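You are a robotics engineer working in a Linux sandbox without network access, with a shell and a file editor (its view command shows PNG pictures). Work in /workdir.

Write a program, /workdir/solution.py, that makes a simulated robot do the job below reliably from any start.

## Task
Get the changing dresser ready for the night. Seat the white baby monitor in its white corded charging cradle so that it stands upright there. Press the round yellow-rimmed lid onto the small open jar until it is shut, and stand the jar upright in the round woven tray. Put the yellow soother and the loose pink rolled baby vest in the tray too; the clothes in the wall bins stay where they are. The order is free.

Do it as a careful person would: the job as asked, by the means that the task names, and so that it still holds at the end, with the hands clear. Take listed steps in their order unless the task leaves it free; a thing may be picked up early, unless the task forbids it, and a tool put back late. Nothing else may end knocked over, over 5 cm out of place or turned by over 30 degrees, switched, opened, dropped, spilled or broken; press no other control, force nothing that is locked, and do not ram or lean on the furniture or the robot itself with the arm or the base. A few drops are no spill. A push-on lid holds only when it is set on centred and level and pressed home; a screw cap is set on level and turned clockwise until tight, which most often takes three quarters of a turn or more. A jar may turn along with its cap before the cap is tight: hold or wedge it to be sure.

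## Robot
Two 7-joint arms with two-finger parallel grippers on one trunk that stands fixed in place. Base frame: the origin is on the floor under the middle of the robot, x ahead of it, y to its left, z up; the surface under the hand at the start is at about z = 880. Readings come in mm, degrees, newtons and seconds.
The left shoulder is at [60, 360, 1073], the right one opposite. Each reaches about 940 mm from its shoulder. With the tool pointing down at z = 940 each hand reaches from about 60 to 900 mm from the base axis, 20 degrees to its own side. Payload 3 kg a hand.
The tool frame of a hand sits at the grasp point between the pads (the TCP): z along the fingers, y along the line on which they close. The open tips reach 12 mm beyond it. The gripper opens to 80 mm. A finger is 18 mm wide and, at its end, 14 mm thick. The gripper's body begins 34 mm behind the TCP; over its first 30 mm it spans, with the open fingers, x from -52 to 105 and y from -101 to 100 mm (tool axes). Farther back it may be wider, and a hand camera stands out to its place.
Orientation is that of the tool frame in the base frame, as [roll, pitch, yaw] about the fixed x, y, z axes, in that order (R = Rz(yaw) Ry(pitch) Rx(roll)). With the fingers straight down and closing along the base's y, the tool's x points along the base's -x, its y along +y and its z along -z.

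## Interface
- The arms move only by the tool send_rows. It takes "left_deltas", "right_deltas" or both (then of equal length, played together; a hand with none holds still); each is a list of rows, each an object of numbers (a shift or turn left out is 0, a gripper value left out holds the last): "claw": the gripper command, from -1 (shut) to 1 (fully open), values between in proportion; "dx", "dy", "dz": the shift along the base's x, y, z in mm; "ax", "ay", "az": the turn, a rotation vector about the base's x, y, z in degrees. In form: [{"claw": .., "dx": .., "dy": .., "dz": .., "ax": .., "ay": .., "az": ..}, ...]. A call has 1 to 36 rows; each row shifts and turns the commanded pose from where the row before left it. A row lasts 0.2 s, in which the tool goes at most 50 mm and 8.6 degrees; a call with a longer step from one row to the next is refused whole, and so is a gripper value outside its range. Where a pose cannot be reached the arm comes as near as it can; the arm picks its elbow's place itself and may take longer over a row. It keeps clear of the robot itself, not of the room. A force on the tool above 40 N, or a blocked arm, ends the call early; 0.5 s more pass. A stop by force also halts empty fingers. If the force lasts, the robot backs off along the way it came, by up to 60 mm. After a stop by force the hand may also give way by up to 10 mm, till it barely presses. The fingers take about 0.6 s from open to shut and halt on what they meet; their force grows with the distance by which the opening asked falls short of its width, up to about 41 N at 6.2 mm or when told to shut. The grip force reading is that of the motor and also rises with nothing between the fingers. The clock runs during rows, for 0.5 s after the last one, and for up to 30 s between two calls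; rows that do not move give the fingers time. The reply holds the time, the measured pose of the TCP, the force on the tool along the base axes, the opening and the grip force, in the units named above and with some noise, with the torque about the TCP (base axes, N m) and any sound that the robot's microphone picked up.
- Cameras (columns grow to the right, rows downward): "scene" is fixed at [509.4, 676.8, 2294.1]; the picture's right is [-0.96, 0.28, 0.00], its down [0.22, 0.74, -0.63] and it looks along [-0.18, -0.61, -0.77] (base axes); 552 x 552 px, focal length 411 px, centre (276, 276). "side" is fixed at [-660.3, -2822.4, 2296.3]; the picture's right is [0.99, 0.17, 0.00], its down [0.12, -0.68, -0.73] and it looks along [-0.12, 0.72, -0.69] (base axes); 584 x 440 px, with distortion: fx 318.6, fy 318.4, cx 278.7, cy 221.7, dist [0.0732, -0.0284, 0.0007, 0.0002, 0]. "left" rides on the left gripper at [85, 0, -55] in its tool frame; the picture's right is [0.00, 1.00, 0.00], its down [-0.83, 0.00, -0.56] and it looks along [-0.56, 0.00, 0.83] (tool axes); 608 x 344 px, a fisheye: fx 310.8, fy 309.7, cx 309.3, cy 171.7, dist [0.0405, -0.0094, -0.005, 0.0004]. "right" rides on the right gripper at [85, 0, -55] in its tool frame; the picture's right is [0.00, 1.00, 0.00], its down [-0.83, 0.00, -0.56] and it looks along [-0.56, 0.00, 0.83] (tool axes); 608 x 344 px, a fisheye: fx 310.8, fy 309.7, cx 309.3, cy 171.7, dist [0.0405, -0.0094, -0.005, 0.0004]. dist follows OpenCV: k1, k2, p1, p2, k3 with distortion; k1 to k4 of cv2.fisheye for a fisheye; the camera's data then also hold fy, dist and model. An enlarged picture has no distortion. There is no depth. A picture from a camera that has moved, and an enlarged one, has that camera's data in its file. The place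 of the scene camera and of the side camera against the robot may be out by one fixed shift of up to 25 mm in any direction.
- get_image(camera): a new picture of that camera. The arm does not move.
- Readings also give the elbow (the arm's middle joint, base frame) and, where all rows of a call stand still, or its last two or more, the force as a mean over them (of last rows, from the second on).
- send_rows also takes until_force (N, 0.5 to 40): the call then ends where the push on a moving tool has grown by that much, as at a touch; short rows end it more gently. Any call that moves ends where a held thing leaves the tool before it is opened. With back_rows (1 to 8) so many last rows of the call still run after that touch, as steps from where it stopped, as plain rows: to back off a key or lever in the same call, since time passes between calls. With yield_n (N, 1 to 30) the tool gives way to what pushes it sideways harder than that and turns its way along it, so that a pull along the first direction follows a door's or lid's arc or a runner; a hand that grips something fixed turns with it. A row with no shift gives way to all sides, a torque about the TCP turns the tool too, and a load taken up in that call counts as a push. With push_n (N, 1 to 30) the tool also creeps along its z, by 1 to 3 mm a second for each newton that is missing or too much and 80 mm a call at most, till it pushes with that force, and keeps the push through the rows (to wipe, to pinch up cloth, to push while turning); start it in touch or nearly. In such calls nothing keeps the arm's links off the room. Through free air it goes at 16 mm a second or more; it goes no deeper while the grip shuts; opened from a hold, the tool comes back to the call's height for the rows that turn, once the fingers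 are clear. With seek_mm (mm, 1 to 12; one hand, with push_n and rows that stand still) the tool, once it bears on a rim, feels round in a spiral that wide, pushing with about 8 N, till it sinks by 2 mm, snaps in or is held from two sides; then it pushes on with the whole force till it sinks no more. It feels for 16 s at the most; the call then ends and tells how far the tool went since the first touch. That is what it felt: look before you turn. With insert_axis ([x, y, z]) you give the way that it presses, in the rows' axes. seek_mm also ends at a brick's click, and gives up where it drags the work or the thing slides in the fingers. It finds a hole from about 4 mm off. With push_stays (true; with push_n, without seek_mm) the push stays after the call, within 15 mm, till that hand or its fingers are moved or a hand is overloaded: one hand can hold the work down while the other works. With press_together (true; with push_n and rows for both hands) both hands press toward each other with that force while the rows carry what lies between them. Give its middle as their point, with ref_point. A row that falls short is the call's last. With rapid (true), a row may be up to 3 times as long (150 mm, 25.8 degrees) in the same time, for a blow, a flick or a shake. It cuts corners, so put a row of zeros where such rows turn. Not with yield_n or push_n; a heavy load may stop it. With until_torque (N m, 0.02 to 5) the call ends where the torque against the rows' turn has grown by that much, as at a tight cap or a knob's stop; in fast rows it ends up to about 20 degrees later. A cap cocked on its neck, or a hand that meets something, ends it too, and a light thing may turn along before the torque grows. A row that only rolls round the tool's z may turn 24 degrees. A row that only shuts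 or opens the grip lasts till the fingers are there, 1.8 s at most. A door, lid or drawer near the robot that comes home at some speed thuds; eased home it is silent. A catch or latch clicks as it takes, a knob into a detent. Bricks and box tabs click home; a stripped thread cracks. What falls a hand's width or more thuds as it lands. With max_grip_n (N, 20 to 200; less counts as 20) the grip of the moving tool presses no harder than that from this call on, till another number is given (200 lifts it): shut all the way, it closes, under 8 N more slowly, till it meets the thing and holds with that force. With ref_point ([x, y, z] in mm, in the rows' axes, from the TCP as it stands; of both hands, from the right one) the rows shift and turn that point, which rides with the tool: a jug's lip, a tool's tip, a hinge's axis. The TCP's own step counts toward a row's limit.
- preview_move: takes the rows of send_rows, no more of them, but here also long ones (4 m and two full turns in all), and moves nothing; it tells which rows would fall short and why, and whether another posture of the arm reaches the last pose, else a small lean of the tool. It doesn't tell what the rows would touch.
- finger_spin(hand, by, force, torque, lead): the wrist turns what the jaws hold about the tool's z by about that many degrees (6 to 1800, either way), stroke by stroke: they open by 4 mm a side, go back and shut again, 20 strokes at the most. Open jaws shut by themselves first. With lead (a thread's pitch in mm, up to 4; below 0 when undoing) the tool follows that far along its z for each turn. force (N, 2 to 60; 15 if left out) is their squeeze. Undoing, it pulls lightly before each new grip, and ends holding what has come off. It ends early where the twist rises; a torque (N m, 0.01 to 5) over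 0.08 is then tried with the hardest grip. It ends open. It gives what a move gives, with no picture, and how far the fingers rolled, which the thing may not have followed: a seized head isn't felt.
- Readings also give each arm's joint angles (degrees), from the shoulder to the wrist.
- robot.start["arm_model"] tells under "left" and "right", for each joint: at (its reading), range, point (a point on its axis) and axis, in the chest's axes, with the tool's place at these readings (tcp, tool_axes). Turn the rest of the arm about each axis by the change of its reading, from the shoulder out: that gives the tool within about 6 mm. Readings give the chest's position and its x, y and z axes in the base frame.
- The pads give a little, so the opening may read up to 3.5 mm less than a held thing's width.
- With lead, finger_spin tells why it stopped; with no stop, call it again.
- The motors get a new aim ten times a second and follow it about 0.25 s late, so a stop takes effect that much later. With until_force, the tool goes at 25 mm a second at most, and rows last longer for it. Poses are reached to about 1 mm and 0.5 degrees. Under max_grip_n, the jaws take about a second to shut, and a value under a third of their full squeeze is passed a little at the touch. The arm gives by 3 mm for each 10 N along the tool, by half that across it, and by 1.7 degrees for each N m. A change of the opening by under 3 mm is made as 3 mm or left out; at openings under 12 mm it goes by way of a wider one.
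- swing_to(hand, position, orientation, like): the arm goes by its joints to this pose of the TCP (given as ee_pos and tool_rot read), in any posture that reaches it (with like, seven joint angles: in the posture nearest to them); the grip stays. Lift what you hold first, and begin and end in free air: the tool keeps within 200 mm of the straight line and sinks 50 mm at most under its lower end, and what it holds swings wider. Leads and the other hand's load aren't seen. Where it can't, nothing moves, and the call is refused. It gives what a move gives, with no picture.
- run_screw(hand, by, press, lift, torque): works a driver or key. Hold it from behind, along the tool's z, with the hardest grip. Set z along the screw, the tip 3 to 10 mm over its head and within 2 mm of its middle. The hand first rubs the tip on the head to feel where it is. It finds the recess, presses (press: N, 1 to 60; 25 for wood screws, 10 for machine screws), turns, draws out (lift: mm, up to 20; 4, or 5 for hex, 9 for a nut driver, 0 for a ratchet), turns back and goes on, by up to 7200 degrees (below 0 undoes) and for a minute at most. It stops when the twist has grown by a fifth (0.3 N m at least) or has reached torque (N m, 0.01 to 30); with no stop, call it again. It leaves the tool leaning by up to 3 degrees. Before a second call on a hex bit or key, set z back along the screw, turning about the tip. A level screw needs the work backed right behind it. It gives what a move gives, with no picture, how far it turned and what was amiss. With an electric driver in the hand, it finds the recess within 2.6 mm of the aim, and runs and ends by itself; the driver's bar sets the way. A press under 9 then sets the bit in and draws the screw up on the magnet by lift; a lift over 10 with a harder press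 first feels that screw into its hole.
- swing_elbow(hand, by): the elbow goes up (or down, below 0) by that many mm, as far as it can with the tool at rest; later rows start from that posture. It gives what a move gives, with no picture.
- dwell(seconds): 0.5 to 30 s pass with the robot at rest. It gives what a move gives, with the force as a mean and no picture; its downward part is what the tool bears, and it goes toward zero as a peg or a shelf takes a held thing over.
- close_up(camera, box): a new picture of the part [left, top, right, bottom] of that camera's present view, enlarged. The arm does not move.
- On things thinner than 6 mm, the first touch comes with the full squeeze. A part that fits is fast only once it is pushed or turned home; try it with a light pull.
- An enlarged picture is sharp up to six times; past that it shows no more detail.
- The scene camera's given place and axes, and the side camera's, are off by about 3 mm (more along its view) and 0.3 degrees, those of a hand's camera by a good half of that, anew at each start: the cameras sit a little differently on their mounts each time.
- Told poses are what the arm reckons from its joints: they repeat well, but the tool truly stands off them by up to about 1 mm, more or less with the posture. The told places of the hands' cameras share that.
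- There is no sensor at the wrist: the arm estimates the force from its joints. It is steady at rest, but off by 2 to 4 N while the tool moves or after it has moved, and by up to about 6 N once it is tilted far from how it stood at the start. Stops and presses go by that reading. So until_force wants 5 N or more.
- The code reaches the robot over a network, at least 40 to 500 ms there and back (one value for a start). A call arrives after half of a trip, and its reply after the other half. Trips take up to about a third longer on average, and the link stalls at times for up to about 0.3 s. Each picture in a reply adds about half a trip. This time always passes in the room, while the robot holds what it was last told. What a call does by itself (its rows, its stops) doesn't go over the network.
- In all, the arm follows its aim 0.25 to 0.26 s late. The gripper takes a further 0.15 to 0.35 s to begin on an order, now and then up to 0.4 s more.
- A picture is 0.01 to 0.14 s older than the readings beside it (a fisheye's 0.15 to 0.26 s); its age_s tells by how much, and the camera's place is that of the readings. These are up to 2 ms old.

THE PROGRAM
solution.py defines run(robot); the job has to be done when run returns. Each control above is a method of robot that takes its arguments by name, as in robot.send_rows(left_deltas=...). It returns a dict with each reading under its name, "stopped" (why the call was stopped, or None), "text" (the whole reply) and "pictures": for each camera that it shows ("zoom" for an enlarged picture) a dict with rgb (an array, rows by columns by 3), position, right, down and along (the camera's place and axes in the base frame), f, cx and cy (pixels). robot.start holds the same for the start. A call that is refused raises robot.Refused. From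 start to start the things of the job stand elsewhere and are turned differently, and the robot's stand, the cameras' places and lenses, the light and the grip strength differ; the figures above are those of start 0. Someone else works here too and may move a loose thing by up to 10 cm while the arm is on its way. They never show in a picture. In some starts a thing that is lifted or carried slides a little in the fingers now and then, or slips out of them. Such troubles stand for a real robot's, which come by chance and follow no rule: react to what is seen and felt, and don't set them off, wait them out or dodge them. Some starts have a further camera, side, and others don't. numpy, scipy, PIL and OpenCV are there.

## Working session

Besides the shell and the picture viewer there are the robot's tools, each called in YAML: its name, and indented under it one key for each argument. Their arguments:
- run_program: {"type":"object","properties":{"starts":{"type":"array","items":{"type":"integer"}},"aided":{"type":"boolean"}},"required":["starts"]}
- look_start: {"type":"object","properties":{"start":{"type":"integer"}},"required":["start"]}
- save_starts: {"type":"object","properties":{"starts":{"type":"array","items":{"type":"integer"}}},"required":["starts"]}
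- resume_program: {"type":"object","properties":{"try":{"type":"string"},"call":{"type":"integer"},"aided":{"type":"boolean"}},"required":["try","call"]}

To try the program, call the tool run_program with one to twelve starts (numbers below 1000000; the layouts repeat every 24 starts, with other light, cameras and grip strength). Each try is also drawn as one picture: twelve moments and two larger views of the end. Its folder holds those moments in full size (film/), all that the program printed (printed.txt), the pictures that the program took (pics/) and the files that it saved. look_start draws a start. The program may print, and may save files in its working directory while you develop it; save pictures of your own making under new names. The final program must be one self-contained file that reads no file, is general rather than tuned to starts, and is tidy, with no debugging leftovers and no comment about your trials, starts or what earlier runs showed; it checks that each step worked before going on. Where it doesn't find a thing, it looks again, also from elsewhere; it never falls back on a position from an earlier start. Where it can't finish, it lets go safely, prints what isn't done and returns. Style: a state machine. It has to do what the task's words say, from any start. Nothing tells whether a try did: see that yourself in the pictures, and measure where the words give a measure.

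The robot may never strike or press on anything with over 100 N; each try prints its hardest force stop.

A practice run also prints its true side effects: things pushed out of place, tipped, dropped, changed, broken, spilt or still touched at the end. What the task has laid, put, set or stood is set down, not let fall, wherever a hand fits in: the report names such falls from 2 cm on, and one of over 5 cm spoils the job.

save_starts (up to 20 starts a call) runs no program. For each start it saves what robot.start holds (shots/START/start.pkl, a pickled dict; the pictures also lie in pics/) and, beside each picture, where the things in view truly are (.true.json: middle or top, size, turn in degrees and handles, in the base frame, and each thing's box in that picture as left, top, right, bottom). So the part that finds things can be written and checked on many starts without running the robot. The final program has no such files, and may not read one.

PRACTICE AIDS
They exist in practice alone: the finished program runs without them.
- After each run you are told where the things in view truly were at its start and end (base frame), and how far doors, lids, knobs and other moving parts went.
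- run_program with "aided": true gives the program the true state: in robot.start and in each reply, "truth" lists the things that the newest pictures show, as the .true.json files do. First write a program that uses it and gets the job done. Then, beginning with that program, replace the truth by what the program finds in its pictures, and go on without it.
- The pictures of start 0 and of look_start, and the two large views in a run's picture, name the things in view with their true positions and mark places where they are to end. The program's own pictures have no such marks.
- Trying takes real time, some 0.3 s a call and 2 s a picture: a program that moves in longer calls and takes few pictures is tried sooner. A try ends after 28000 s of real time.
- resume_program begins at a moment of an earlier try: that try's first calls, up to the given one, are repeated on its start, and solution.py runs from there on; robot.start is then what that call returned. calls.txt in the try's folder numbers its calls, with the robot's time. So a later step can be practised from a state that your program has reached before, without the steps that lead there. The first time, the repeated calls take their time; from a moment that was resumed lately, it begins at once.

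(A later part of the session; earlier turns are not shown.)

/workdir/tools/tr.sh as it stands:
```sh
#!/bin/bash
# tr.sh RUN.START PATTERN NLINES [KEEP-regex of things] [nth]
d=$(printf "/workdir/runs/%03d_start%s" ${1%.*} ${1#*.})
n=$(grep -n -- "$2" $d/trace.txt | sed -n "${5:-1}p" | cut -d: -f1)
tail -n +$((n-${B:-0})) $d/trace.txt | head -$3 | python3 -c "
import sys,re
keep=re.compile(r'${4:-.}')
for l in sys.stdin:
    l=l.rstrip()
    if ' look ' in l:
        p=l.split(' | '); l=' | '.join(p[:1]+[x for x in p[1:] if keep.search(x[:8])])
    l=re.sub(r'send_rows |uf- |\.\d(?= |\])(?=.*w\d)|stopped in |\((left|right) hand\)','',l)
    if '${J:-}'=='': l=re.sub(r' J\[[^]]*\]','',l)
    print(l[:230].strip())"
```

run_program:
  starts: [18,23,36,8,34,17,48,49,50,51,52,53]
  aided: true

```text
start 18: the program ran to its end; ended at 246 s after 181 calls; force stops 0; side effects: none; picture: runs/010_start18/film.png
truly, at the start (base frame, mm): baby monitor middle [457.0, 197.0, 951.0], turned -33.0 degrees; monitor cradle seat top [685.0, 276.0, 908.0], turned -84.0 degrees; shaver charger middle [-1393.0, -2485.0, 875.0], turned 96.0 degrees; clay mask jar middle [418.0, 291.0, 905.0], turned 16.0 degrees; seagrass tray middle [710.0, -223.0, 904.0], turned 55.0 degrees; soother middle [394.0, 53.0, 895.0], turned 173.0 degrees; rolled baby vest middle [420.0, -247.0, 902.0], turned -35.0 degrees; week rack monday bin middle [739.0, 187.0, 1194.0], turned to -0.0 degrees (shut 0.0, open 48.0); week rack wednesday bin middle [765.0, -75.0, 1194.0], turned to -0.0 degrees (shut 0.0, open 48.0); week rack thursday bin middle [778.0, -207.0, 1194.0], turned to -0.0 degrees (shut 0.0, open 48.0); week rack tuesday bin middle [752.0, 56.0, 1194.0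], turned to -0.0 degrees (shut 0.0, open 48.0); lid middle [350.0, 182.0, 885.0], turned 6.0 degrees; week rack friday bin middle [792.0, -338.0, 1194.0], turned to -0.0 degrees (shut 0.0, open 48.0); tissue box middle [758.0, -128.0, 1464.0], turned -84.0 degrees; monitor cradle middle [685.0, 276.0, 910.0], turned -84.0 degrees; teddy bear middle [718.0, 270.0, 1503.0], turned -84.0 degrees
truly, at the end (base frame, mm): baby monitor middle [684.0, 276.0, 979.0], turned -84.0 degrees; monitor cradle seat top [685.0, 276.0, 908.0], turned -84.0 degrees; shaver charger middle [-1393.0, -2485.0, 875.0], turned 96.0 degrees; clay mask jar middle [652.0, -167.0, 911.0], turned 136.0 degrees; seagrass tray middle [710.0, -223.0, 904.0], turned 55.0 degrees; soother middle [733.0, -195.0, 901.0], turned 166.0 degrees; rolled baby vest middle [631.0, -256.0, 908.0], turned -75.0 degrees; rolled used nappy middle [448.0, -571.0, 905.0], turned 36.0 degrees; rolled used nappy middle [538.0, -562.0, 905.0], turned 6.0 degrees
truly, parts that move: week rack monday bin turns from 0 (shut) to 48 (open) degrees: -0 at the start, -0 to -0 on the way, -0 at the end; week rack wednesday bin turns from 0 (shut) to 48 (open) degrees: -0 at the start, -0 to -0 on the way, -0 at the end; week rack thursday bin turns from 0 (shut) to 48 (open) degrees: -0 at the start, -0 to -0 on the way, -0 at the end; week rack tuesday bin turns from 0 (shut) to 48 (open) degrees: -0 at the start, -0 to -0 on the way, -0 at the end; week rack friday bin turns from 0 (shut) to 48 (open) degrees: -0 at the start, -0 to -0 on the way, -0 at the end; changing dresser nappy drawer slides from 0 (shut) to 340 (open) mm: 0 at the start, 0 to 0 on the way, 0 at the end; changing dresser cream drawer slides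 from 0 (shut) to 340 (open) mm: 0 at the start, 0 to 0 on the way, 0 at the end; week rack saturday bin turns from 0 (shut) to 48 (open) degrees: -0 at the start, -0 to -0 on the way, -0 at the end
tries {} pics 65 cpu 29

start 23: the program ran to its end; ended at 233 s after 186 calls; force stops 0; side effects: none; picture: runs/010_start23/film.png
truly, at the start (base frame, mm): baby monitor middle [355.0, 99.0, 951.0], turned -38.0 degrees; monitor cradle seat top [657.0, 285.0, 908.0], turned -83.0 degrees; clay mask jar middle [489.0, 384.0, 905.0], turned -140.0 degrees; seagrass tray middle [681.0, -145.0, 904.0], turned -47.0 degrees; soother middle [499.0, 187.0, 895.0], turned -155.0 degrees; rolled baby vest middle [412.0, -253.0, 902.0], turned -66.0 degrees; week rack wednesday bin middle [745.0, -65.0, 1194.0], turned to -0.0 degrees (shut 0.0, open 48.0); week rack monday bin middle [713.0, 197.0, 1194.0], turned to -0.0 degrees (shut 0.0, open 48.0); rolled baby vest middle [760.0, -36.0, 1178.0], turned -83.0 degrees; rolled baby leggings middle [766.0, -90.0, 1178.0], turned -83.0 degrees; week rack tuesday bin middle [729.0, 66.0, 1194.0], turned to -0.0 degrees (shut 0.0, open 48.0); week rack thursday bin middle [761.0, -196.0, 1194.0], turned to -0.0 degrees (shut 0.0, open 48.0); rolled baby leggings middle [750.0, 41.0, 1178.0], turned -83.0 degrees; rolled baby vest middle [776.0, -167.0, 1178.0], turned -83.0 degrees; rolled baby leggings middle [734.0, 172.0, 1178.0], turned -83.0 degrees; rolled baby vest middle [744.0, 95.0, 1178.0], turned -83.0 degrees
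truly, at the end (base frame, mm): baby monitor middle [661.0, 281.0, 979.0], turned -83.0 degrees; monitor cradle seat top [657.0, 285.0, 908.0], turned -83.0 degrees; clay mask jar middle [607.0, -176.0, 911.0], turned -139.0 degrees; seagrass tray middle [681.0, -145.0, 904.0], turned -47.0 degrees; soother middle [626.0, -89.0, 901.0], turned -157.0 degrees; rolled baby vest middle [683.0, -144.0, 908.0], turned 93.0 degrees; rolled used nappy middle [439.0, -568.0, 905.0], turned 37.0 degrees; rolled used nappy middle [528.0, -557.0, 905.0], turned 7.0 degrees
truly, parts that move: week rack wednesday bin turns from 0 (shut) to 48 (open) degrees: -0 at the start, -0 to -0 on the way, -0 at the end; week rack monday bin turns from 0 (shut) to 48 (open) degrees: -0 at the start, -0 to -0 on the way, -0 at the end; week rack tuesday bin turns from 0 (shut) to 48 (open) degrees: -0 at the start, -0 to -0 on the way, -0 at the end; week rack thursday bin turns from 0 (shut) to 48 (open) degrees: -0 at the start, -0 to -0 on the way, -0 at the end; week rack friday bin turns from 0 (shut) to 48 (open) degrees: -0 at the start, -0 to -0 on the way, -0 at the end; changing dresser nappy drawer slides from 0 (shut) to 340 (open) mm: 0 at the start, 0 to 0 on the way, 0 at the end; changing dresser cream drawer slides from 0 (shut) to 340 (open) mm: 0 at the start, 0 to 0 on the way, 0 at the end; week rack saturday bin turns from 0 (shut) to 48 (open) degrees: -0 at the start, -0 to -0 on the way, -0 at the end
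tries {} pics 68 cpu 22

start 36: the program ran to its end; ended at 246 s after 185 calls; force stops 0; side effects: none; picture: runs/010_start36/film.png
truly, at the start (base frame, mm): baby monitor middle [566.0, 27.0, 951.0], turned -75.0 degrees; monitor cradle seat top [717.0, 171.0, 908.0], turned -89.0 degrees; shaver charger middle [-1593.0, -2399.0, 875.0], turned 91.0 degrees; clay mask jar middle [568.0, 173.0, 905.0], turned -109.0 degrees; seagrass tray middle [674.0, -316.0, 904.0], turned -160.0 degrees; soother middle [393.0, -69.0, 895.0], turned 100.0 degrees; rolled baby vest middle [348.0, -227.0, 902.0], turned 64.0 degrees; week rack thursday bin middle [768.0, -319.0, 1194.0], turned to -0.0 degrees (shut 0.0, open 48.0); week rack monday bin middle [763.0, 77.0, 1194.0], turned to -0.0 degrees (shut 0.0, open 48.0); rolled baby vest middle [786.0, -291.0, 1178.0], turned -89.0 degrees; week rack wednesday bin middle [766.0, -187.0, 1194.0], turned to -0.0 degrees (shut 0.0, open 48.0); rolled baby leggings middle [786.0, -346.0, 1178.0], turned -89.0 degrees; rolled baby leggings middle [781.0, 50.0, 1178.0], turned -89.0 degrees; rolled baby leggings middle [785.0, -214.0, 1178.0], turned -89.0 degrees; week rack friday bin middle [769.0, -450.0, 1194.0], turned to -0.0 degrees (shut 0.0, open 48.0); rolled baby vest middle [787.0, -423.0, 1178.0], turned -89.0 degrees
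truly, at the end (base frame, mm): baby monitor middle [720.0, 167.0, 979.0], turned -90.0 degrees; monitor cradle seat top [717.0, 171.0, 908.0], turned -89.0 degrees; shaver charger middle [-1593.0, -2399.0, 875.0], turned 91.0 degrees; clay mask jar middle [594.0, -317.0, 911.0], turned -149.0 degrees; seagrass tray middle [674.0, -316.0, 904.0], turned -160.0 degrees; soother middle [643.0, -389.0, 901.0], turned 140.0 degrees; rolled baby vest middle [701.0, -346.0, 908.0], turned -95.0 degrees; rolled used nappy middle [407.0, -653.0, 905.0], turned 31.0 degrees; rolled used nappy middle [497.0, -652.0, 905.0], turned 1.0 degrees
truly, parts that move: week rack thursday bin turns from 0 (shut) to 48 (open) degrees: -0 at the start, -0 to -0 on the way, -0 at the end; week rack monday bin turns from 0 (shut) to 48 (open) degrees: -0 at the start, -0 to -0 on the way, -0 at the end; week rack wednesday bin turns from 0 (shut) to 48 (open) degrees: -0 at the start, -0 to -0 on the way, -0 at the end; week rack friday bin turns from 0 (shut) to 48 (open) degrees: -0 at the start, -0 to -0 on the way, -0 at the end; week rack tuesday bin turns from 0 (shut) to 48 (open) degrees: -0 at the start, -0 to -0 on the way, -0 at the end; changing dresser nappy drawer slides from 0 (shut) to 340 (open) mm: 0 at the start, 0 to 0 on the way, 0 at the end; week rack saturday bin turns from 0 (shut) to 48 (open) degrees: -0 at the start, -0 to -0 on the way, -0 at the end; week rack sunday bin turns from 0 (shut) to 48 (open) degrees: -0 at the start, -0 to -0 on the way, -0 at the end
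tries {} pics 68 cpu 19

start 8: the program ran to its end; ended at 269 s after 201 calls; force stops 0; side effects: none; picture: runs/010_start8/film.png
truly, at the start (base frame, mm): baby monitor middle [564.0, 180.0, 951.0], turned -36.0 degrees; monitor cradle seat top [657.0, 276.0, 908.0], turned -85.0 degrees; shaver charger middle [-1454.0, -2460.0, 875.0], turned 95.0 degrees; clay mask jar middle [310.0, 336.0, 905.0], turned 65.0 degrees; seagrass tray middle [681.0, -281.0, 904.0], turned 40.0 degrees; soother middle [363.0, -165.0, 895.0], turned 153.0 degrees; rolled baby vest middle [377.0, -290.0, 902.0], turned 148.0 degrees; week rack monday bin middle [710.0, 186.0, 1194.0], turned to -0.0 degrees (shut 0.0, open 48.0); week rack tuesday bin middle [721.0, 55.0, 1194.0], turned to -0.0 degrees (shut 0.0, open 48.0); week rack thursday bin middle [744.0, -208.0, 1194.0], turned to -0.0 degrees (shut 0.0, open 48.0); week rack wednesday bin middle [733.0, -77.0, 1194.0], turned to -0.0 degrees (shut 0.0, open 48.0); lid middle [320.0, 186.0, 885.0], turned 5.0 degrees; monitor cradle middle [657.0, 276.0, 910.0], turned -85.0 degrees; week rack friday bin middle [756.0, -340.0, 1194.0], turned to -0.0 degrees (shut 0.0, open 48.0); monitor cradle plug middle [766.0, 376.0, 1000.0], turned -85.0 degrees; teddy bear middle [689.0, 269.0, 1503.0], turned -85.0 degrees
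truly, at the end (base frame, mm): baby monitor middle [656.0, 276.0, 979.0], turned -86.0 degrees; monitor cradle seat top [657.0, 276.0, 908.0], turned -85.0 degrees; shaver charger middle [-1454.0, -2460.0, 875.0], turned 95.0 degrees; clay mask jar middle [680.0, -240.0, 911.0], turned 24.0 degrees; seagrass tray middle [681.0, -281.0, 904.0], turned 40.0 degrees; soother middle [678.0, -359.0, 901.0], turned -65.0 degrees; rolled baby vest middle [598.0, -282.0, 908.0], turned 89.0 degrees; rolled used nappy middle [410.0, -569.0, 905.0], turned 35.0 degrees; rolled used nappy middle [500.0, -561.0, 905.0], turned 5.0 degrees
truly, parts that move: week rack monday bin turns from 0 (shut) to 48 (open) degrees: -0 at the start, -0 to -0 on the way, -0 at the end; week rack tuesday bin turns from 0 (shut) to 48 (open) degrees: -0 at the start, -0 to -0 on the way, -0 at the end; week rack thursday bin turns from 0 (shut) to 48 (open) degrees: -0 at the start, -0 to -0 on the way, -0 at the end; week rack wednesday bin turns from 0 (shut) to 48 (open) degrees: -0 at the start, -0 to -0 on the way, -0 at the end; week rack friday bin turns from 0 (shut) to 48 (open) degrees: -0 at the start, -0 to -0 on the way, -0 at the end; changing dresser nappy drawer slides from 0 (shut) to 340 (open) mm: 0 at the start, 0 to 0 on the way, 0 at the end; changing dresser cream drawer slides from 0 (shut) to 340 (open) mm: 0 at the start, 0 to 0 on the way, 0 at the end; week rack saturday bin turns from 0 (shut) to 48 (open) degrees: -0 at the start, -0 to -0 on the way, -0 at the end
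tries {} pics 70 cpu 27

start 34: the program ran to its end; ended at 450 s after 262 calls; force stops 0; side effects: none; picture: runs/010_start34/film.png
truly, at the start (base frame, mm): baby monitor middle [394.0, -161.0, 951.0], turned 178.0 degrees; monitor cradle seat top [648.0, 229.0, 908.0], turned -84.0 degrees; clay mask jar middle [479.0, 247.0, 905.0], turned 38.0 degrees; seagrass tray middle [639.0, -356.0, 904.0], turned -180.0 degrees; soother middle [500.0, 11.0, 895.0], turned 31.0 degrees; rolled baby vest middle [314.0, -218.0, 902.0], turned -89.0 degrees; week rack monday bin middle [703.0, 140.0, 1194.0], turned to -0.0 degrees (shut 0.0, open 48.0); rolled baby leggings middle [724.0, 115.0, 1178.0], turned -84.0 degrees; rolled baby vest middle [733.0, 38.0, 1178.0], turned -84.0 degrees; week rack tuesday bin middle [717.0, 9.0, 1194.0], turned to -0.0 degrees (shut 0.0, open 48.0); rolled baby leggings middle [739.0, -16.0, 1178.0], turned -84.0 degrees; teddy bear middle [681.0, 222.0, 1503.0], turned -84.0 degrees; week rack thursday bin middle [746.0, -254.0, 1194.0], turned to -0.0 degrees (shut 0.0, open 48.0); body lotion pump bottle middle [703.0, 23.0, 1468.0], turned -84.0 degrees; week rack wednesday bin middle [732.0, -122.0, 1194.0], turned to -0.0 degrees (shut 0.0, open 48.0); rolled baby vest middle [747.0, -93.0, 1178.0], turned -84.0 degrees
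truly, at the end (base frame, mm): baby monitor middle [654.0, 238.0, 979.0], turned -83.0 degrees; monitor cradle seat top [648.0, 229.0, 908.0], turned -84.0 degrees; clay mask jar middle [561.0, -358.0, 911.0], turned -3.0 degrees; seagrass tray middle [639.0, -356.0, 904.0], turned -180.0 degrees; soother middle [609.0, -286.0, 901.0], turned 101.0 degrees; rolled baby vest middle [640.0, -442.0, 908.0], turned -9.0 degrees; rolled used nappy middle [419.0, -621.0, 905.0], turned 36.0 degrees; rolled used nappy middle [509.0, -611.0, 905.0], turned 6.0 degrees; lid middle [561.0, -358.0, 934.0], turned -34.0 degrees; t-shirt on a hanger middle [462.0, 757.0, 1578.0], turned 6.0 degrees
truly, parts that move: week rack monday bin turns from 0 (shut) to 48 (open) degrees: -0 at the start, -0 to -0 on the way, -0 at the end; week rack tuesday bin turns from 0 (shut) to 48 (open) degrees: -0 at the start, -0 to -0 on the way, -0 at the end; week rack thursday bin turns from 0 (shut) to 48 (open) degrees: -0 at the start, -0 to -0 on the way, -0 at the end; week rack wednesday bin turns from 0 (shut) to 48 (open) degrees: -0 at the start, -0 to -0 on the way, -0 at the end; changing dresser nappy drawer slides from 0 (shut) to 340 (open) mm: 0 at the start, 0 to 0 on the way, 0 at the end; changing dresser cream drawer slides from 0 (shut) to 340 (open) mm: 0 at the start, 0 to 0 on the way, 0 at the end; week rack friday bin turns from 0 (shut) to 48 (open) degrees: -0 at the start, -0 to -0 on the way, -0 at the end; week rack saturday bin turns from 0 (shut) to 48 (open) degrees: -0 at the start, -0 to -0 on the way, -0 at the end
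CARRY: the soother slipped from the fingers
CARRY: the soother has slid in the fingers
APPROACH: the monitor isn't where it was
tries {'soother': 3, 'setbacks': 3, 'monitor': 2} pics 94 cpu 33

start 17: the program ran to its end; ended at 441 s after 281 calls; force stops 0; side effects: none; picture: runs/010_start17/film.png
truly, at the start (base frame, mm): baby monitor middle [689.0, 19.0, 951.0], turned 138.0 degrees; monitor cradle seat top [880.0, 197.0, 908.0], turned -95.0 degrees; shaver charger middle [-1691.0, -2112.0, 875.0], turned 85.0 degrees; clay mask jar middle [862.0, 315.0, 905.0], turned -32.0 degrees; seagrass tray middle [801.0, -343.0, 904.0], turned 151.0 degrees; soother middle [504.0, -40.0, 895.0], turned 98.0 degrees; rolled baby vest middle [526.0, -226.0, 902.0], turned 85.0 degrees; week rack thursday bin middle [879.0, -295.0, 1194.0], turned to -0.0 degrees (shut 0.0, open 48.0); week rack wednesday bin middle [891.0, -164.0, 1194.0], turned to -0.0 degrees (shut 0.0, open 48.0); lid middle [533.0, 170.0, 885.0], turned -5.0 degrees; rolled baby vest middle [899.0, -269.0, 1178.0], turned -95.0 degrees; rolled baby leggings middle [907.0, -193.0, 1178.0], turned -95.0 degrees; rolled baby leggings middle [894.0, -324.0, 1178.0], turned -95.0 degrees; rolled baby vest middle [912.0, -138.0, 1178.0], turned -95.0 degrees; week rack friday bin middle [866.0, -426.0, 1194.0], turned to -0.0 degrees (shut 0.0, open 48.0); week rack monday bin middle [916.0, 99.0, 1194.0], turned to -0.0 degrees (shut 0.0, open 48.0)
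truly, at the end (base frame, mm): baby monitor middle [882.0, 198.0, 979.0], turned -95.0 degrees; monitor cradle seat top [880.0, 197.0, 908.0], turned -95.0 degrees; shaver charger middle [-1691.0, -2112.0, 875.0], turned 85.0 degrees; clay mask jar middle [771.0, -417.0, 911.0], turned 0.0 degrees; seagrass tray middle [801.0, -343.0, 904.0], turned 151.0 degrees; soother middle [770.0, -271.0, 901.0], turned 178.0 degrees; rolled baby vest middle [799.0, -344.0, 908.0], turned 84.0 degrees; rolled used nappy middle [485.0, -589.0, 905.0], turned 25.0 degrees
truly, parts that move: week rack thursday bin turns from 0 (shut) to 48 (open) degrees: -0 at the start, -0 to -0 on the way, -0 at the end; week rack wednesday bin turns from 0 (shut) to 48 (open) degrees: -0 at the start, -0 to -0 on the way, -0 at the end; week rack friday bin turns from 0 (shut) to 48 (open) degrees: -0 at the start, -0 to -0 on the way, -0 at the end; week rack monday bin turns from 0 (shut) to 48 (open) degrees: -0 at the start, -0 to -0 on the way, -0 at the end; week rack tuesday bin turns from 0 (shut) to 48 (open) degrees: -0 at the start, -0 to -0 on the way, -0 at the end; changing dresser nappy drawer slides from 0 (shut) to 340 (open) mm: 0 at the start, 0 to 0 on the way, 0 at the end; week rack saturday bin turns from 0 (shut) to 48 (open) degrees: -0 at the start, -0 to -0 on the way, -0 at the end; week rack sunday bin turns from 0 (shut) to 48 (open) degrees: -0 at the start, -0 to -0 on the way, -0 at the end
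CARRY: the jar slipped from the fingers
tries {'shut jar': 2, 'monitor': 3} pics 97 cpu 29

start 48: the program ran to its end; ended at 288 s after 208 calls; force stops 0; side effects: none; picture: runs/010_start48/film.png
truly, at the start (base frame, mm): baby monitor middle [680.0, 60.0, 951.0], turned 65.0 degrees; monitor cradle seat top [842.0, 197.0, 908.0], turned -93.0 degrees; shaver charger middle [-1646.0, -2201.0, 875.0], turned 87.0 degrees; clay mask jar middle [522.0, 295.0, 905.0], turned 30.0 degrees; seagrass tray middle [676.0, -252.0, 904.0], turned -98.0 degrees; soother middle [445.0, -174.0, 895.0], turned 82.0 degrees; rolled baby vest middle [450.0, -261.0, 902.0], turned 86.0 degrees; week rack monday bin middle [881.0, 101.0, 1194.0], turned to -0.0 degrees (shut 0.0, open 48.0); week rack thursday bin middle [858.0, -295.0, 1194.0], turned to -0.0 degrees (shut 0.0, open 48.0); week rack wednesday bin middle [866.0, -163.0, 1194.0], turned to -0.0 degrees (shut 0.0, open 48.0); rolled baby leggings middle [882.0, -191.0, 1178.0], turned -93.0 degrees; lid middle [496.0, 157.0, 885.0], turned -3.0 degrees; week rack friday bin middle [850.0, -426.0, 1194.0], turned to -0.0 degrees (shut 0.0, open 48.0); week rack tuesday bin middle [874.0, -31.0, 1194.0], turned to -0.0 degrees (shut 0.0, open 48.0); monitor cradle middle [842.0, 197.0, 910.0], turned -93.0 degrees; tissue box middle [850.0, -214.0, 1464.0], turned -93.0 degrees
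truly, at the end (base frame, mm): baby monitor middle [845.0, 195.0, 979.0], turned -93.0 degrees; monitor cradle seat top [842.0, 197.0, 908.0], turned -93.0 degrees; shaver charger middle [-1646.0, -2201.0, 875.0], turned 87.0 degrees; clay mask jar middle [619.0, -194.0, 911.0], turned -10.0 degrees; seagrass tray middle [676.0, -252.0, 904.0], turned -98.0 degrees; soother middle [675.0, -330.0, 901.0], turned 160.0 degrees; rolled baby vest middle [713.0, -251.0, 908.0], turned 86.0 degrees; rolled used nappy middle [475.0, -603.0, 905.0], turned 27.0 degrees
truly, parts that move: week rack monday bin turns from 0 (shut) to 48 (open) degrees: -0 at the start, -0 to -0 on the way, -0 at the end; week rack thursday bin turns from 0 (shut) to 48 (open) degrees: -0 at the start, -0 to -0 on the way, -0 at the end; week rack wednesday bin turns from 0 (shut) to 48 (open) degrees: -0 at the start, -0 to -0 on the way, -0 at the end; week rack friday bin turns from 0 (shut) to 48 (open) degrees: -0 at the start, -0 to -0 on the way, -0 at the end; week rack tuesday bin turns from 0 (shut) to 48 (open) degrees: -0 at the start, -0 to -0 on the way, -0 at the end; changing dresser nappy drawer slides from 0 (shut) to 340 (open) mm: 0 at the start, 0 to 0 on the way, 0 at the end; changing dresser cream drawer slides from 0 (shut) to 340 (open) mm: 0 at the start, 0 to 0 on the way, 0 at the end; week rack saturday bin turns from 0 (shut) to 48 (open) degrees: -0 at the start, -0 to -0 on the way, -0 at the end
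tries {'monitor': 2} pics 75 cpu 18

start 49: the program ran to its end; ended at 307 s after 234 calls; force stops 0; side effects: none; picture: runs/010_start49/film.png
truly, at the start (base frame, mm): baby monitor middle [627.0, -64.0, 951.0], turned 97.0 degrees; monitor cradle seat top [687.0, 220.0, 908.0], turned -90.0 degrees; shaver charger middle [-1677.0, -2300.0, 875.0], turned 90.0 degrees; clay mask jar middle [539.0, 85.0, 905.0], turned -87.0 degrees; seagrass tray middle [660.0, -339.0, 904.0], turned -43.0 degrees; soother middle [454.0, 21.0, 895.0], turned 143.0 degrees; rolled baby vest middle [342.0, -106.0, 902.0], turned 67.0 degrees; week rack monday bin middle [731.0, 126.0, 1194.0], turned to -0.0 degrees (shut 0.0, open 48.0); rolled baby leggings middle [749.0, 98.0, 1178.0], turned -90.0 degrees; week rack tuesday bin middle [730.0, -6.0, 1194.0], turned to -0.0 degrees (shut 0.0, open 48.0); week rack thursday bin middle [728.0, -270.0, 1194.0], turned to -0.0 degrees (shut 0.0, open 48.0); rolled baby vest middle [748.0, 21.0, 1178.0], turned -90.0 degrees; week rack wednesday bin middle [729.0, -138.0, 1194.0], turned to -0.0 degrees (shut 0.0, open 48.0); rolled baby vest middle [746.0, -243.0, 1178.0], turned -90.0 degrees; rolled baby leggings middle [747.0, -166.0, 1178.0], turned -90.0 degrees; rolled baby leggings middle [748.0, -34.0, 1178.0], turned -90.0 degrees
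truly, at the end (base frame, mm): baby monitor middle [690.0, 221.0, 979.0], turned -92.0 degrees; monitor cradle seat top [687.0, 220.0, 908.0], turned -90.0 degrees; shaver charger middle [-1677.0, -2300.0, 875.0], turned 90.0 degrees; clay mask jar middle [580.0, -341.0, 911.0], turned -87.0 degrees; seagrass tray middle [660.0, -339.0, 904.0], turned -43.0 degrees; soother middle [631.0, -410.0, 901.0], turned 164.0 degrees; rolled baby vest middle [690.0, -310.0, 908.0], turned 125.0 degrees; rolled used nappy middle [360.0, -597.0, 905.0], turned 30.0 degrees; rolled used nappy middle [450.0, -598.0, 905.0], turned 0.0 degrees
truly, parts that move: week rack monday bin turns from 0 (shut) to 48 (open) degrees: -0 at the start, -0 to -0 on the way, -0 at the end; week rack tuesday bin turns from 0 (shut) to 48 (open) degrees: -0 at the start, -0 to -0 on the way, -0 at the end; week rack thursday bin turns from 0 (shut) to 48 (open) degrees: -0 at the start, -0 to -0 on the way, -0 at the end; week rack wednesday bin turns from 0 (shut) to 48 (open) degrees: -0 at the start, -0 to -0 on the way, -0 at the end; changing dresser nappy drawer slides from 0 (shut) to 340 (open) mm: 0 at the start, 0 to 0 on the way, 0 at the end; week rack friday bin turns from 0 (shut) to 48 (open) degrees: -0 at the start, -0 to -0 on the way, -0 at the end; week rack saturday bin turns from 0 (shut) to 48 (open) degrees: -0 at the start, -0 to -0 on the way, -0 at the end; week rack sunday bin turns from 0 (shut) to 48 (open) degrees: -0 at the start, -0 to -0 on the way, -0 at the end
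tries {'monitor': 3} pics 83 cpu 27

start 50: the program ran to its end; ended at 247 s after 181 calls; force stops 0; side effects: none; picture: runs/010_start50/film.png
truly, at the start (base frame, mm): baby monitor middle [454.0, 183.0, 951.0], turned -137.0 degrees; monitor cradle seat top [703.0, 94.0, 908.0], turned -96.0 degrees; shaver charger middle [-1889.0, -2192.0, 875.0], turned 84.0 degrees; clay mask jar middle [567.0, 52.0, 905.0], turned 76.0 degrees; seagrass tray middle [641.0, -277.0, 904.0], turned 69.0 degrees; soother middle [360.0, -124.0, 895.0], turned -177.0 degrees; rolled baby vest middle [329.0, -323.0, 902.0], turned -175.0 degrees; week rack thursday bin middle [697.0, -398.0, 1194.0], turned to -0.0 degrees (shut 0.0, open 48.0); week rack wednesday bin middle [711.0, -267.0, 1194.0], turned to -0.0 degrees (shut 0.0, open 48.0); rolled baby leggings middle [726.0, -296.0, 1178.0], turned -96.0 degrees; week rack friday bin middle [684.0, -529.0, 1194.0], turned to -0.0 degrees (shut 0.0, open 48.0); rolled baby vest middle [732.0, -241.0, 1178.0], turned -96.0 degrees; week rack monday bin middle [738.0, -4.0, 1194.0], turned to -0.0 degrees (shut 0.0, open 48.0); rolled baby leggings middle [753.0, -33.0, 1178.0], turned -96.0 degrees; rolled baby leggings middle [740.0, -165.0, 1178.0], turned -96.0 degrees; week rack tuesday bin middle [724.0, -135.0, 1194.0], turned to -0.0 degrees (shut 0.0, open 48.0)
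truly, at the end (base frame, mm): baby monitor middle [703.0, 91.0, 979.0], turned -98.0 degrees; monitor cradle seat top [703.0, 94.0, 908.0], turned -96.0 degrees; shaver charger middle [-1889.0, -2192.0, 875.0], turned 84.0 degrees; clay mask jar middle [567.0, -247.0, 911.0], turned -4.0 degrees; seagrass tray middle [641.0, -277.0, 904.0], turned 69.0 degrees; soother middle [584.0, -333.0, 901.0], turned 160.0 degrees; rolled baby vest middle [665.0, -251.0, 908.0], turned -57.0 degrees; rolled used nappy middle [300.0, -689.0, 905.0], turned 24.0 degrees; rolled used nappy middle [390.0, -698.0, 905.0], turned -6.0 degrees; week rack friday bin middle [684.0, -529.0, 1194.0], turned to -0.0 degrees (shut 0.0, open 48.0)
truly, parts that move: week rack thursday bin turns from 0 (shut) to 48 (open) degrees: -0 at the start, -0 to -0 on the way, -0 at the end; week rack wednesday bin turns from 0 (shut) to 48 (open) degrees: -0 at the start, -0 to -0 on the way, -0 at the end; week rack friday bin turns from 0 (shut) to 48 (open) degrees: -0 at the start, -0 to -0 on the way, -0 at the end; week rack monday bin turns from 0 (shut) to 48 (open) degrees: -0 at the start, -0 to -0 on the way, -0 at the end; week rack tuesday bin turns from 0 (shut) to 48 (open) degrees: -0 at the start, -0 to -0 on the way, -0 at the end; changing dresser nappy drawer slides from 0 (shut) to 340 (open) mm: 0 at the start, 0 to 0 on the way, 0 at the end; week rack saturday bin turns from 0 (shut) to 48 (open) degrees: -0 at the start, -0 to -0 on the way, -0 at the end
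APPROACH: the soother has moved
tries {'soother': 2} pics 65 cpu 23

start 51: the program ran to its end; ended at 216 s after 173 calls; force stops 0; side effects: none; picture: runs/010_start51/film.png
truly, at the start (base frame, mm): baby monitor middle [483.0, 251.0, 951.0], turned -148.0 degrees; monitor cradle seat top [679.0, 181.0, 908.0], turned -93.0 degrees; shaver charger middle [-1776.0, -2251.0, 875.0], turned 87.0 degrees; clay mask jar middle [342.0, 230.0, 905.0], turned 73.0 degrees; seagrass tray middle [613.0, -188.0, 904.0], turned -166.0 degrees; soother middle [275.0, -191.0, 895.0], turned -148.0 degrees; rolled baby vest middle [301.0, -66.0, 902.0], turned -146.0 degrees; week rack wednesday bin middle [707.0, -179.0, 1194.0], turned to -0.0 degrees (shut 0.0, open 48.0); week rack thursday bin middle [701.0, -311.0, 1194.0], turned to -0.0 degrees (shut 0.0, open 48.0); week rack monday bin middle [719.0, 85.0, 1194.0], turned to -0.0 degrees (shut 0.0, open 48.0); rolled baby leggings middle [730.0, -75.0, 1178.0], turned -93.0 degrees; week rack tuesday bin middle [713.0, -47.0, 1194.0], turned to -0.0 degrees (shut 0.0, open 48.0); rolled baby leggings middle [736.0, 57.0, 1178.0], turned -93.0 degrees; rolled baby vest middle [733.0, -20.0, 1178.0], turned -93.0 degrees; monitor cradle plug middle [801.0, 266.0, 1000.0], turned -93.0 degrees; week rack friday bin middle [696.0, -442.0, 1194.0], turned to -0.0 degrees (shut 0.0, open 48.0)
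truly, at the end (base frame, mm): baby monitor middle [682.0, 176.0, 979.0], turned -93.0 degrees; monitor cradle seat top [679.0, 181.0, 908.0], turned -93.0 degrees; shaver charger middle [-1776.0, -2251.0, 875.0], turned 87.0 degrees; clay mask jar middle [539.0, -156.0, 911.0], turned 52.0 degrees; seagrass tray middle [613.0, -188.0, 904.0], turned -166.0 degrees; soother middle [641.0, -163.0, 901.0], turned 12.0 degrees; rolled baby vest middle [582.0, -265.0, 908.0], turned 155.0 degrees; rolled used nappy middle [322.0, -624.0, 905.0], turned 27.0 degrees; rolled used nappy middle [412.0, -628.0, 905.0], turned -3.0 degrees; week rack friday bin middle [696.0, -442.0, 1194.0], turned to -0.0 degrees (shut 0.0, open 48.0)
truly, parts that move: week rack wednesday bin turns from 0 (shut) to 48 (open) degrees: -0 at the start, -0 to -0 on the way, -0 at the end; week rack thursday bin turns from 0 (shut) to 48 (open) degrees: -0 at the start, -0 to -0 on the way, -0 at the end; week rack monday bin turns from 0 (shut) to 48 (open) degrees: -0 at the start, -0 to -0 on the way, -0 at the end; week rack tuesday bin turns from 0 (shut) to 48 (open) degrees: -0 at the start, -0 to -0 on the way, -0 at the end; week rack friday bin turns from 0 (shut) to 48 (open) degrees: -0 at the start, -0 to -0 on the way, -0 at the end; changing dresser nappy drawer slides from 0 (shut) to 340 (open) mm: 0 at the start, 0 to 0 on the way, 0 at the end; week rack saturday bin turns from 0 (shut) to 48 (open) degrees: -0 at the start, -0 to -0 on the way, -0 at the end
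tries {} pics 62 cpu 17

start 52: the program ran to its end; ended at 223 s after 176 calls; force stops 0; side effects: none; picture: runs/010_start52/film.png
truly, at the start (base frame, mm): baby monitor middle [459.0, -15.0, 951.0], turned -48.0 degrees; monitor cradle seat top [682.0, 143.0, 908.0], turned -95.0 degrees; shaver charger middle [-1873.0, -2184.0, 875.0], turned 85.0 degrees; clay mask jar middle [362.0, 209.0, 905.0], turned 102.0 degrees; seagrass tray middle [517.0, -381.0, 904.0], turned 174.0 degrees; soother middle [346.0, 21.0, 895.0], turned 79.0 degrees; rolled baby vest middle [378.0, -168.0, 902.0], turned -83.0 degrees; week rack monday bin middle [718.0, 45.0, 1194.0], turned to -0.0 degrees (shut 0.0, open 48.0); week rack thursday bin middle [684.0, -349.0, 1194.0], turned to -0.0 degrees (shut 0.0, open 48.0); week rack friday bin middle [673.0, -481.0, 1194.0], turned to -0.0 degrees (shut 0.0, open 48.0); rolled baby leggings middle [711.0, -247.0, 1178.0], turned -95.0 degrees; week rack tuesday bin middle [707.0, -86.0, 1194.0], turned to -0.0 degrees (shut 0.0, open 48.0); week rack wednesday bin middle [696.0, -218.0, 1194.0], turned to -0.0 degrees (shut 0.0, open 48.0); monitor cradle middle [682.0, 143.0, 910.0], turned -95.0 degrees; week rack saturday bin middle [661.0, -612.0, 1194.0], turned to -0.0 degrees (shut 0.0, open 48.0); stacking rings middle [661.0, -468.0, 1447.0], turned -95.0 degrees
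truly, at the end (base frame, mm): baby monitor middle [683.0, 139.0, 979.0], turned -96.0 degrees; monitor cradle seat top [682.0, 143.0, 908.0], turned -95.0 degrees; shaver charger middle [-1873.0, -2184.0, 875.0], turned 85.0 degrees; clay mask jar middle [460.0, -328.0, 911.0], turned 62.0 degrees; seagrass tray middle [517.0, -381.0, 904.0], turned 174.0 degrees; soother middle [516.0, -461.0, 901.0], turned 59.0 degrees; rolled baby vest middle [542.0, -357.0, 908.0], turned -43.0 degrees; rolled used nappy middle [292.0, -646.0, 905.0], turned 25.0 degrees; lid middle [460.0, -328.0, 934.0], turned -45.0 degrees; rolled used nappy middle [382.0, -654.0, 905.0], turned -5.0 degrees; week rack friday bin middle [673.0, -481.0, 1194.0], turned to -0.0 degrees (shut 0.0, open 48.0); week rack saturday bin middle [661.0, -612.0, 1194.0], turned to -0.0 degrees (shut 0.0, open 48.0); stacking rings middle [661.0, -468.0, 1447.0], turned -95.0 degrees; blue ring middle [661.0, -468.0, 1404.0], turned -95.0 degrees
truly, parts that move: week rack monday bin turns from 0 (shut) to 48 (open) degrees: -0 at the start, -0 to -0 on the way, -0 at the end; week rack thursday bin turns from 0 (shut) to 48 (open) degrees: -0 at the start, -0 to -0 on the way, -0 at the end; week rack friday bin turns from 0 (shut) to 48 (open) degrees: -0 at the start, -0 to -0 on the way, -0 at the end; week rack tuesday bin turns from 0 (shut) to 48 (open) degrees: -0 at the start, -0 to -0 on the way, -0 at the end; week rack wednesday bin turns from 0 (shut) to 48 (open) degrees: -0 at the start, -0 to -0 on the way, -0 at the end; week rack saturday bin turns from 0 (shut) to 48 (open) degrees: -0 at the start, -0 to -0 on the way, -0 at the end; changing dresser nappy drawer slides from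 0 (shut) to 340 (open) mm: 0 at the start, 0 to 0 on the way, 0 at the end; week rack sunday bin turns from 0 (shut) to 48 (open) degrees: -0 at the start, -0 to -0 on the way, -0 at the end
APPROACH: the monitor has moved
tries {'monitor': 2} pics 63 cpu 17

start 53: the program ran to its end; ended at 284 s after 201 calls; force stops 0; side effects: none; picture: runs/010_start53/film.png
truly, at the start (base frame, mm): baby monitor middle [352.0, -144.0, 951.0], turned -112.0 degrees; monitor cradle seat top [757.0, 163.0, 908.0], turned -95.0 degrees; shaver charger middle [-1804.0, -2156.0, 875.0], turned 85.0 degrees; clay mask jar middle [650.0, 239.0, 905.0], turned -36.0 degrees; seagrass tray middle [663.0, -399.0, 904.0], turned 79.0 degrees; soother middle [494.0, 204.0, 895.0], turned -77.0 degrees; rolled baby vest middle [461.0, -117.0, 902.0], turned -98.0 degrees; week rack thursday bin middle [758.0, -329.0, 1194.0], turned to -0.0 degrees (shut 0.0, open 48.0); week rack wednesday bin middle [770.0, -197.0, 1194.0], turned to -0.0 degrees (shut 0.0, open 48.0); week rack friday bin middle [746.0, -460.0, 1194.0], turned to -0.0 degrees (shut 0.0, open 48.0); lid middle [410.0, 134.0, 885.0], turned -5.0 degrees; week rack monday bin middle [794.0, 66.0, 1194.0], turned to -0.0 degrees (shut 0.0, open 48.0); week rack tuesday bin middle [782.0, -66.0, 1194.0], turned to -0.0 degrees (shut 0.0, open 48.0); week rack saturday bin middle [734.0, -592.0, 1194.0], turned to -0.0 degrees (shut 0.0, open 48.0); stacking rings middle [734.0, -447.0, 1447.0], turned -95.0 degrees; blue ring middle [734.0, -447.0, 1404.0], turned -95.0 degrees
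truly, at the end (base frame, mm): baby monitor middle [759.0, 157.0, 979.0], turned -94.0 degrees; monitor cradle seat top [757.0, 163.0, 908.0], turned -95.0 degrees; shaver charger middle [-1804.0, -2156.0, 875.0], turned 85.0 degrees; clay mask jar middle [590.0, -367.0, 911.0], turned -77.0 degrees; seagrass tray middle [663.0, -399.0, 904.0], turned 79.0 degrees; soother middle [691.0, -375.0, 901.0], turned -77.0 degrees; rolled baby vest middle [634.0, -476.0, 908.0], turned 162.0 degrees; rolled used nappy middle [365.0, -625.0, 905.0], turned 25.0 degrees; rolled used nappy middle [455.0, -633.0, 905.0], turned -5.0 degrees
truly, parts that move: week rack thursday bin turns from 0 (shut) to 48 (open) degrees: -0 at the start, -0 to -0 on the way, -0 at the end; week rack wednesday bin turns from 0 (shut) to 48 (open) degrees: -0 at the start, -0 to -0 on the way, -0 at the end; week rack friday bin turns from 0 (shut) to 48 (open) degrees: -0 at the start, -0 to -0 on the way, -0 at the end; week rack monday bin turns from 0 (shut) to 48 (open) degrees: -0 at the start, -0 to -0 on the way, -0 at the end; week rack tuesday bin turns from 0 (shut) to 48 (open) degrees: -0 at the start, -0 to -0 on the way, -0 at the end; week rack saturday bin turns from 0 (shut) to 48 (open) degrees: -0 at the start, -0 to -0 on the way, -0 at the end; changing dresser nappy drawer slides from 0 (shut) to 340 (open) mm: 0 at the start, 0 to 0 on the way, 0 at the end; changing dresser cream drawer slides from 0 (shut) to 340 (open) mm: 0 at the start, 0 to 0 on the way, 0 at the end
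tries {} pics 76 cpu 20
```

```bash
cd /workdir && for s in 17 34 49 52; do echo "== $s"; grep "MOVE\|!!" runs/010_start$s/trace.txt | cut -c1-110; done; B=6 tools/tr.sh 10.17 "jar slipped" 14 "jar|\*" | cut -c1-150;  B=12 tools/tr.sh 10.34 "soother has slid" 24 "soot" | cut -c1-150; B=4 tools/tr.sh 10.34 "monitor isn't where" 5 "moni" | cut -c1-150
```

```text
== 17
  MOVE vest right cost 3.1 w48 [523 -226 904 -4 15] -> [802 -343 910 -4 15]  cpu1.3
  MOVE soother right cost 3.6 w16 [504 -41 901 8 -0] -> [770 -270 907 88 0]  cpu2.0
  MOVE jar left cost 1.8 w62 [861 313 910 -60 15] -> [518 24 906 -60 15]  cpu0.6
!! CARRY: the jar slipped from the fingers
  MOVE lid left cost 1.9 w71 [532 168 893 -15 -0] -> [852 303 936 -15 0]  cpu0.1
  MOVE shut jar left cost 1.6 w62 [853 304 910 -60 -0] -> [523 82 906 -60 0]  cpu2.9
  MOVE shut jar right cost 3.3 w62 [522 83 910 45 15] -> [770 -414 916 65 15]  cpu2.6
  MOVE monitor right cost 3.6 w34 [694 13 976 -42 -22] -> [564 -24 972 85 -22]  cpu0.6
  MOVE monitor left cost 5.0 w66 [564 -34 977 -5 45] -> [884 197 1001 -5 45]  cpu0.2
  MOVE monitor left cost 5.0 w66 [564 -37 977 -4 45] -> [884 197 1001 -5 45]  cpu0.2
!! tries {'shut jar': 2, 'monitor': 3} pics 97 cpu 29
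== 34
  MOVE lid left cost 1.3 w71 [313 131 893 0 -0] -> [479 246 936 0 0]  cpu0.1
  MOVE vest right cost 5.2 w48 [312 -218 904 2 -0] -> [635 -433 910 82 0]  cpu0.6
  MOVE soother right cost 1.6 w16 [499 12 901 18 15] -> [667 -332 907 38 15]  cpu1.0
!! CARRY: the soother slipped from the fingers
  MOVE soother right cost 1.7 w16 [483 35 901 18 15] -> [667 -332 907 38 15]  cpu1.1
!! CARRY: the soother has slid in the fingers
  MOVE soother right cost 2.7 w16 [539 -95 901 5 -0] -> [609 -288 907 -35 0]  cpu1.7
  MOVE shut jar right cost 2.6 w62 [480 247 910 45 -0] -> [561 -360 916 5 0]  cpu0.9
  MOVE monitor left cost 5.8 w34 [401 -162 976 -183 30] -> [651 237 1000 -84 30]  cpu0.2
!! APPROACH: the monitor isn't where it was
  MOVE monitor right cost 7.5 w66 [393 -164 977 -95 45] -> [652 227 1001 6 45]  cpu0.2
!! tries {'soother': 3, 'setbacks': 3, 'monitor': 2} pics 94 cpu 33
== 49
  MOVE lid left cost 1.4 w71 [343 163 893 0 -0] -> [540 84 936 0 0]  cpu0.2
  MOVE vest right cost 3.8 w48 [341 -105 904 -23 30] -> [701 -339 910 -3 30]  cpu1.9
  MOVE soother right cost 4.5 w16 [454 21 901 8 15] -> [631 -411 907 28 15]  cpu3.0
  MOVE shut jar right cost 1.7 w62 [540 85 910 0 -0] -> [581 -342 916 0 0]  cpu0.5
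  MOVE monitor left cost 7.0 w66 [627 -64 977 8 45] -> [488 -33 973 -121 45]  cpu0.5
  MOVE monitor left cost 8.8 w66 [629 -63 977 7 45] -> [438 23 973 104 45]  cpu0.8
  MOVE monitor left cost 5.1 w34 [435 27 976 -44 30] -> [690 228 1000 -91 30]  cpu0.2
!! tries {'monitor': 3} pics 83 cpu 27
== 52
  MOVE monitor left cost 4.2 w34 [452 -11 976 -23 30] -> [683 151 1000 -95 30]  cpu0.2
!! APPROACH: the monitor has moved
  MOVE monitor left cost 4.7 w34 [454 -10 976 -47 30] -> [683 151 1000 -95 30]  cpu0.2
  MOVE lid left cost 2.1 w71 [333 112 893 -60 -0] -> [359 208 936 -60 0]  cpu0.1
  MOVE vest right cost 2.7 w48 [375 -167 904 8 -0] -> [544 -354 910 48 0]  cpu0.2
  MOVE soother right cost 2.4 w16 [346 19 901 79 -0] -> [516 -460 907 59 0]  cpu1.6
  MOVE shut jar left cost 3.0 w62 [360 209 910 0 -0] -> [461 -329 916 -40 0]  cpu1.7
!! tries {'monitor': 2} pics 63 cpu 17
#75 t123 l n1 [861 315 910 -60 15] w62.7 g27.8 F[-0 -0 1]
#76 t124 l n2 [861 315 910 -60 15] w62.7 g27.6 F[0 0 1]
#77 t126 l n4 [861 315 925 -60 15] w62.7 g28.1 F[-1 -1 -2]
#78 look l | *jar s0.95v0.5 e[-0.2 0.3 0.2] in[7.6 -0.1 29.3]
CARRY
#80 t128 l n5 [861 315 969 -59 15] w52.6 g0.0 F[2 0 1] row 5 : the held thing left the tool
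!! CARRY: the jar slipped from the fingers
RECOVER
#81 t130 l n2 [861 315 969 -59 15] w80.0 g0.1 F[2 -0 1]
#82 t132 l n6 [856 323 1002 -59 15] w80.0 g0.1 F[0 -0 -0]
SURVEY
#84 t136 l n12 [509 215 1216 -7 -8] w80.0 g0.0 F[-0 0 -0]
#85 look l | jar s0.92v0.9 @[852 303 904]y-0 e[-0.1 -2.3]
CHOOSE
#101 t172 r n6 [484 34 976 16 14] w15.2 g17.3 F[-1 3 -0]
#102 look r | *soothe s0.91v0.7 e[1.4 -1.3 -0.9] in[4.7 -0.6 20.7]
#103 t175 r n7 [520 -58 977 21 15] w15.2 g17.1 F[-0 2 0]
#104 look r | *soothe s0.92v0.7 e[1.6 -1.8 -0.4] in[4.6 -0.6 20.6]
#105 t178 r n7 [556 -151 977 26 14] w15.2 g17.3 F[-0 -0 1]
#106 look r | *soothe s0.90v0.7 e[0.7 -1.6 -0.5]T1 in[5.2 -0.4 20.6]
#107 t181 r n7 [591 -242 977 31 14] w15.2 g16.3 F[-1 3 -0]
#108 look r | *soothe s0.92v0.7 e[0.7 -1.3 0.1] in[5.0 -0.6 19.9]
#109 t184 r n7 [628 -336 977 36 14] w15.2 g16.7 F[0 2 -1]
#110 look r | *soothe s0.89v0.7 e[-0.9 -2.3 1.3]T1 in[5.9 -0.4 19.0]
#111 t188 r n6 [667 -331 921 36 15] w14.0 g25.6 F[-0 1 1]
#112 look r | *soothe s0.65v0.8 tilt10 e[-2.1 -3.7 2.1] in[21.5 -0.7 27.2]
!! CARRY: the soother has slid in the fingers
RECOVER
CARRY
#113 t191 r n4 [667 -331 931 36 15] w14.0 g25.8 F[0 1 0]
#114 look r | *soothe s0.63v0.9 tilt8 e[-3.5 -4.4 2.9] in[22.4 -0.5 26.2]
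#116 t196 r n5 [667 -332 991 36 15] w14.0 g26.1 F[1 1 1]
#117 look r | *soothe s0.65v0.9 tilt6 e[-5.3 -4.7 5.5] in[22.5 0.6 24.0]
#118 t200 r n7 [626 -253 990 23 17] w14.0 g25.8 F[-2 3 1]
#119 look r | *soothe s0.66v0.9 e[-5.4 -2.9 5.2]T3 in[22.4 0.4 24.2]
#120 t204 r n7 [586 -174 991 9 20] w14.0 g25.8 F[-1 1 0]
#121 look r | *soothe s0.60v1.0 e[-6.3 -1.5 4.8]T6 in[23.8 0.7 27.9]
#122 t208 r n7 [546 -95 991 -3 23] w14.0 g25.5 F[-0 4 0]
#197 t342 l n9 uf8 [420 -162 1006 177 30] w67.9 g0.0 F[-0 -1 0]
#198 look l | monito s0.20v0.5 e[1.0 -0.5]
#199 t346 l n10 uf8 [403 -162 974 178 30] w67.9 g0.2 F[-0 -1 0]
#200 look l | monito s0.10v0.4 e[1.0 -0.5]
!! APPROACH: the monitor isn't where it was
```

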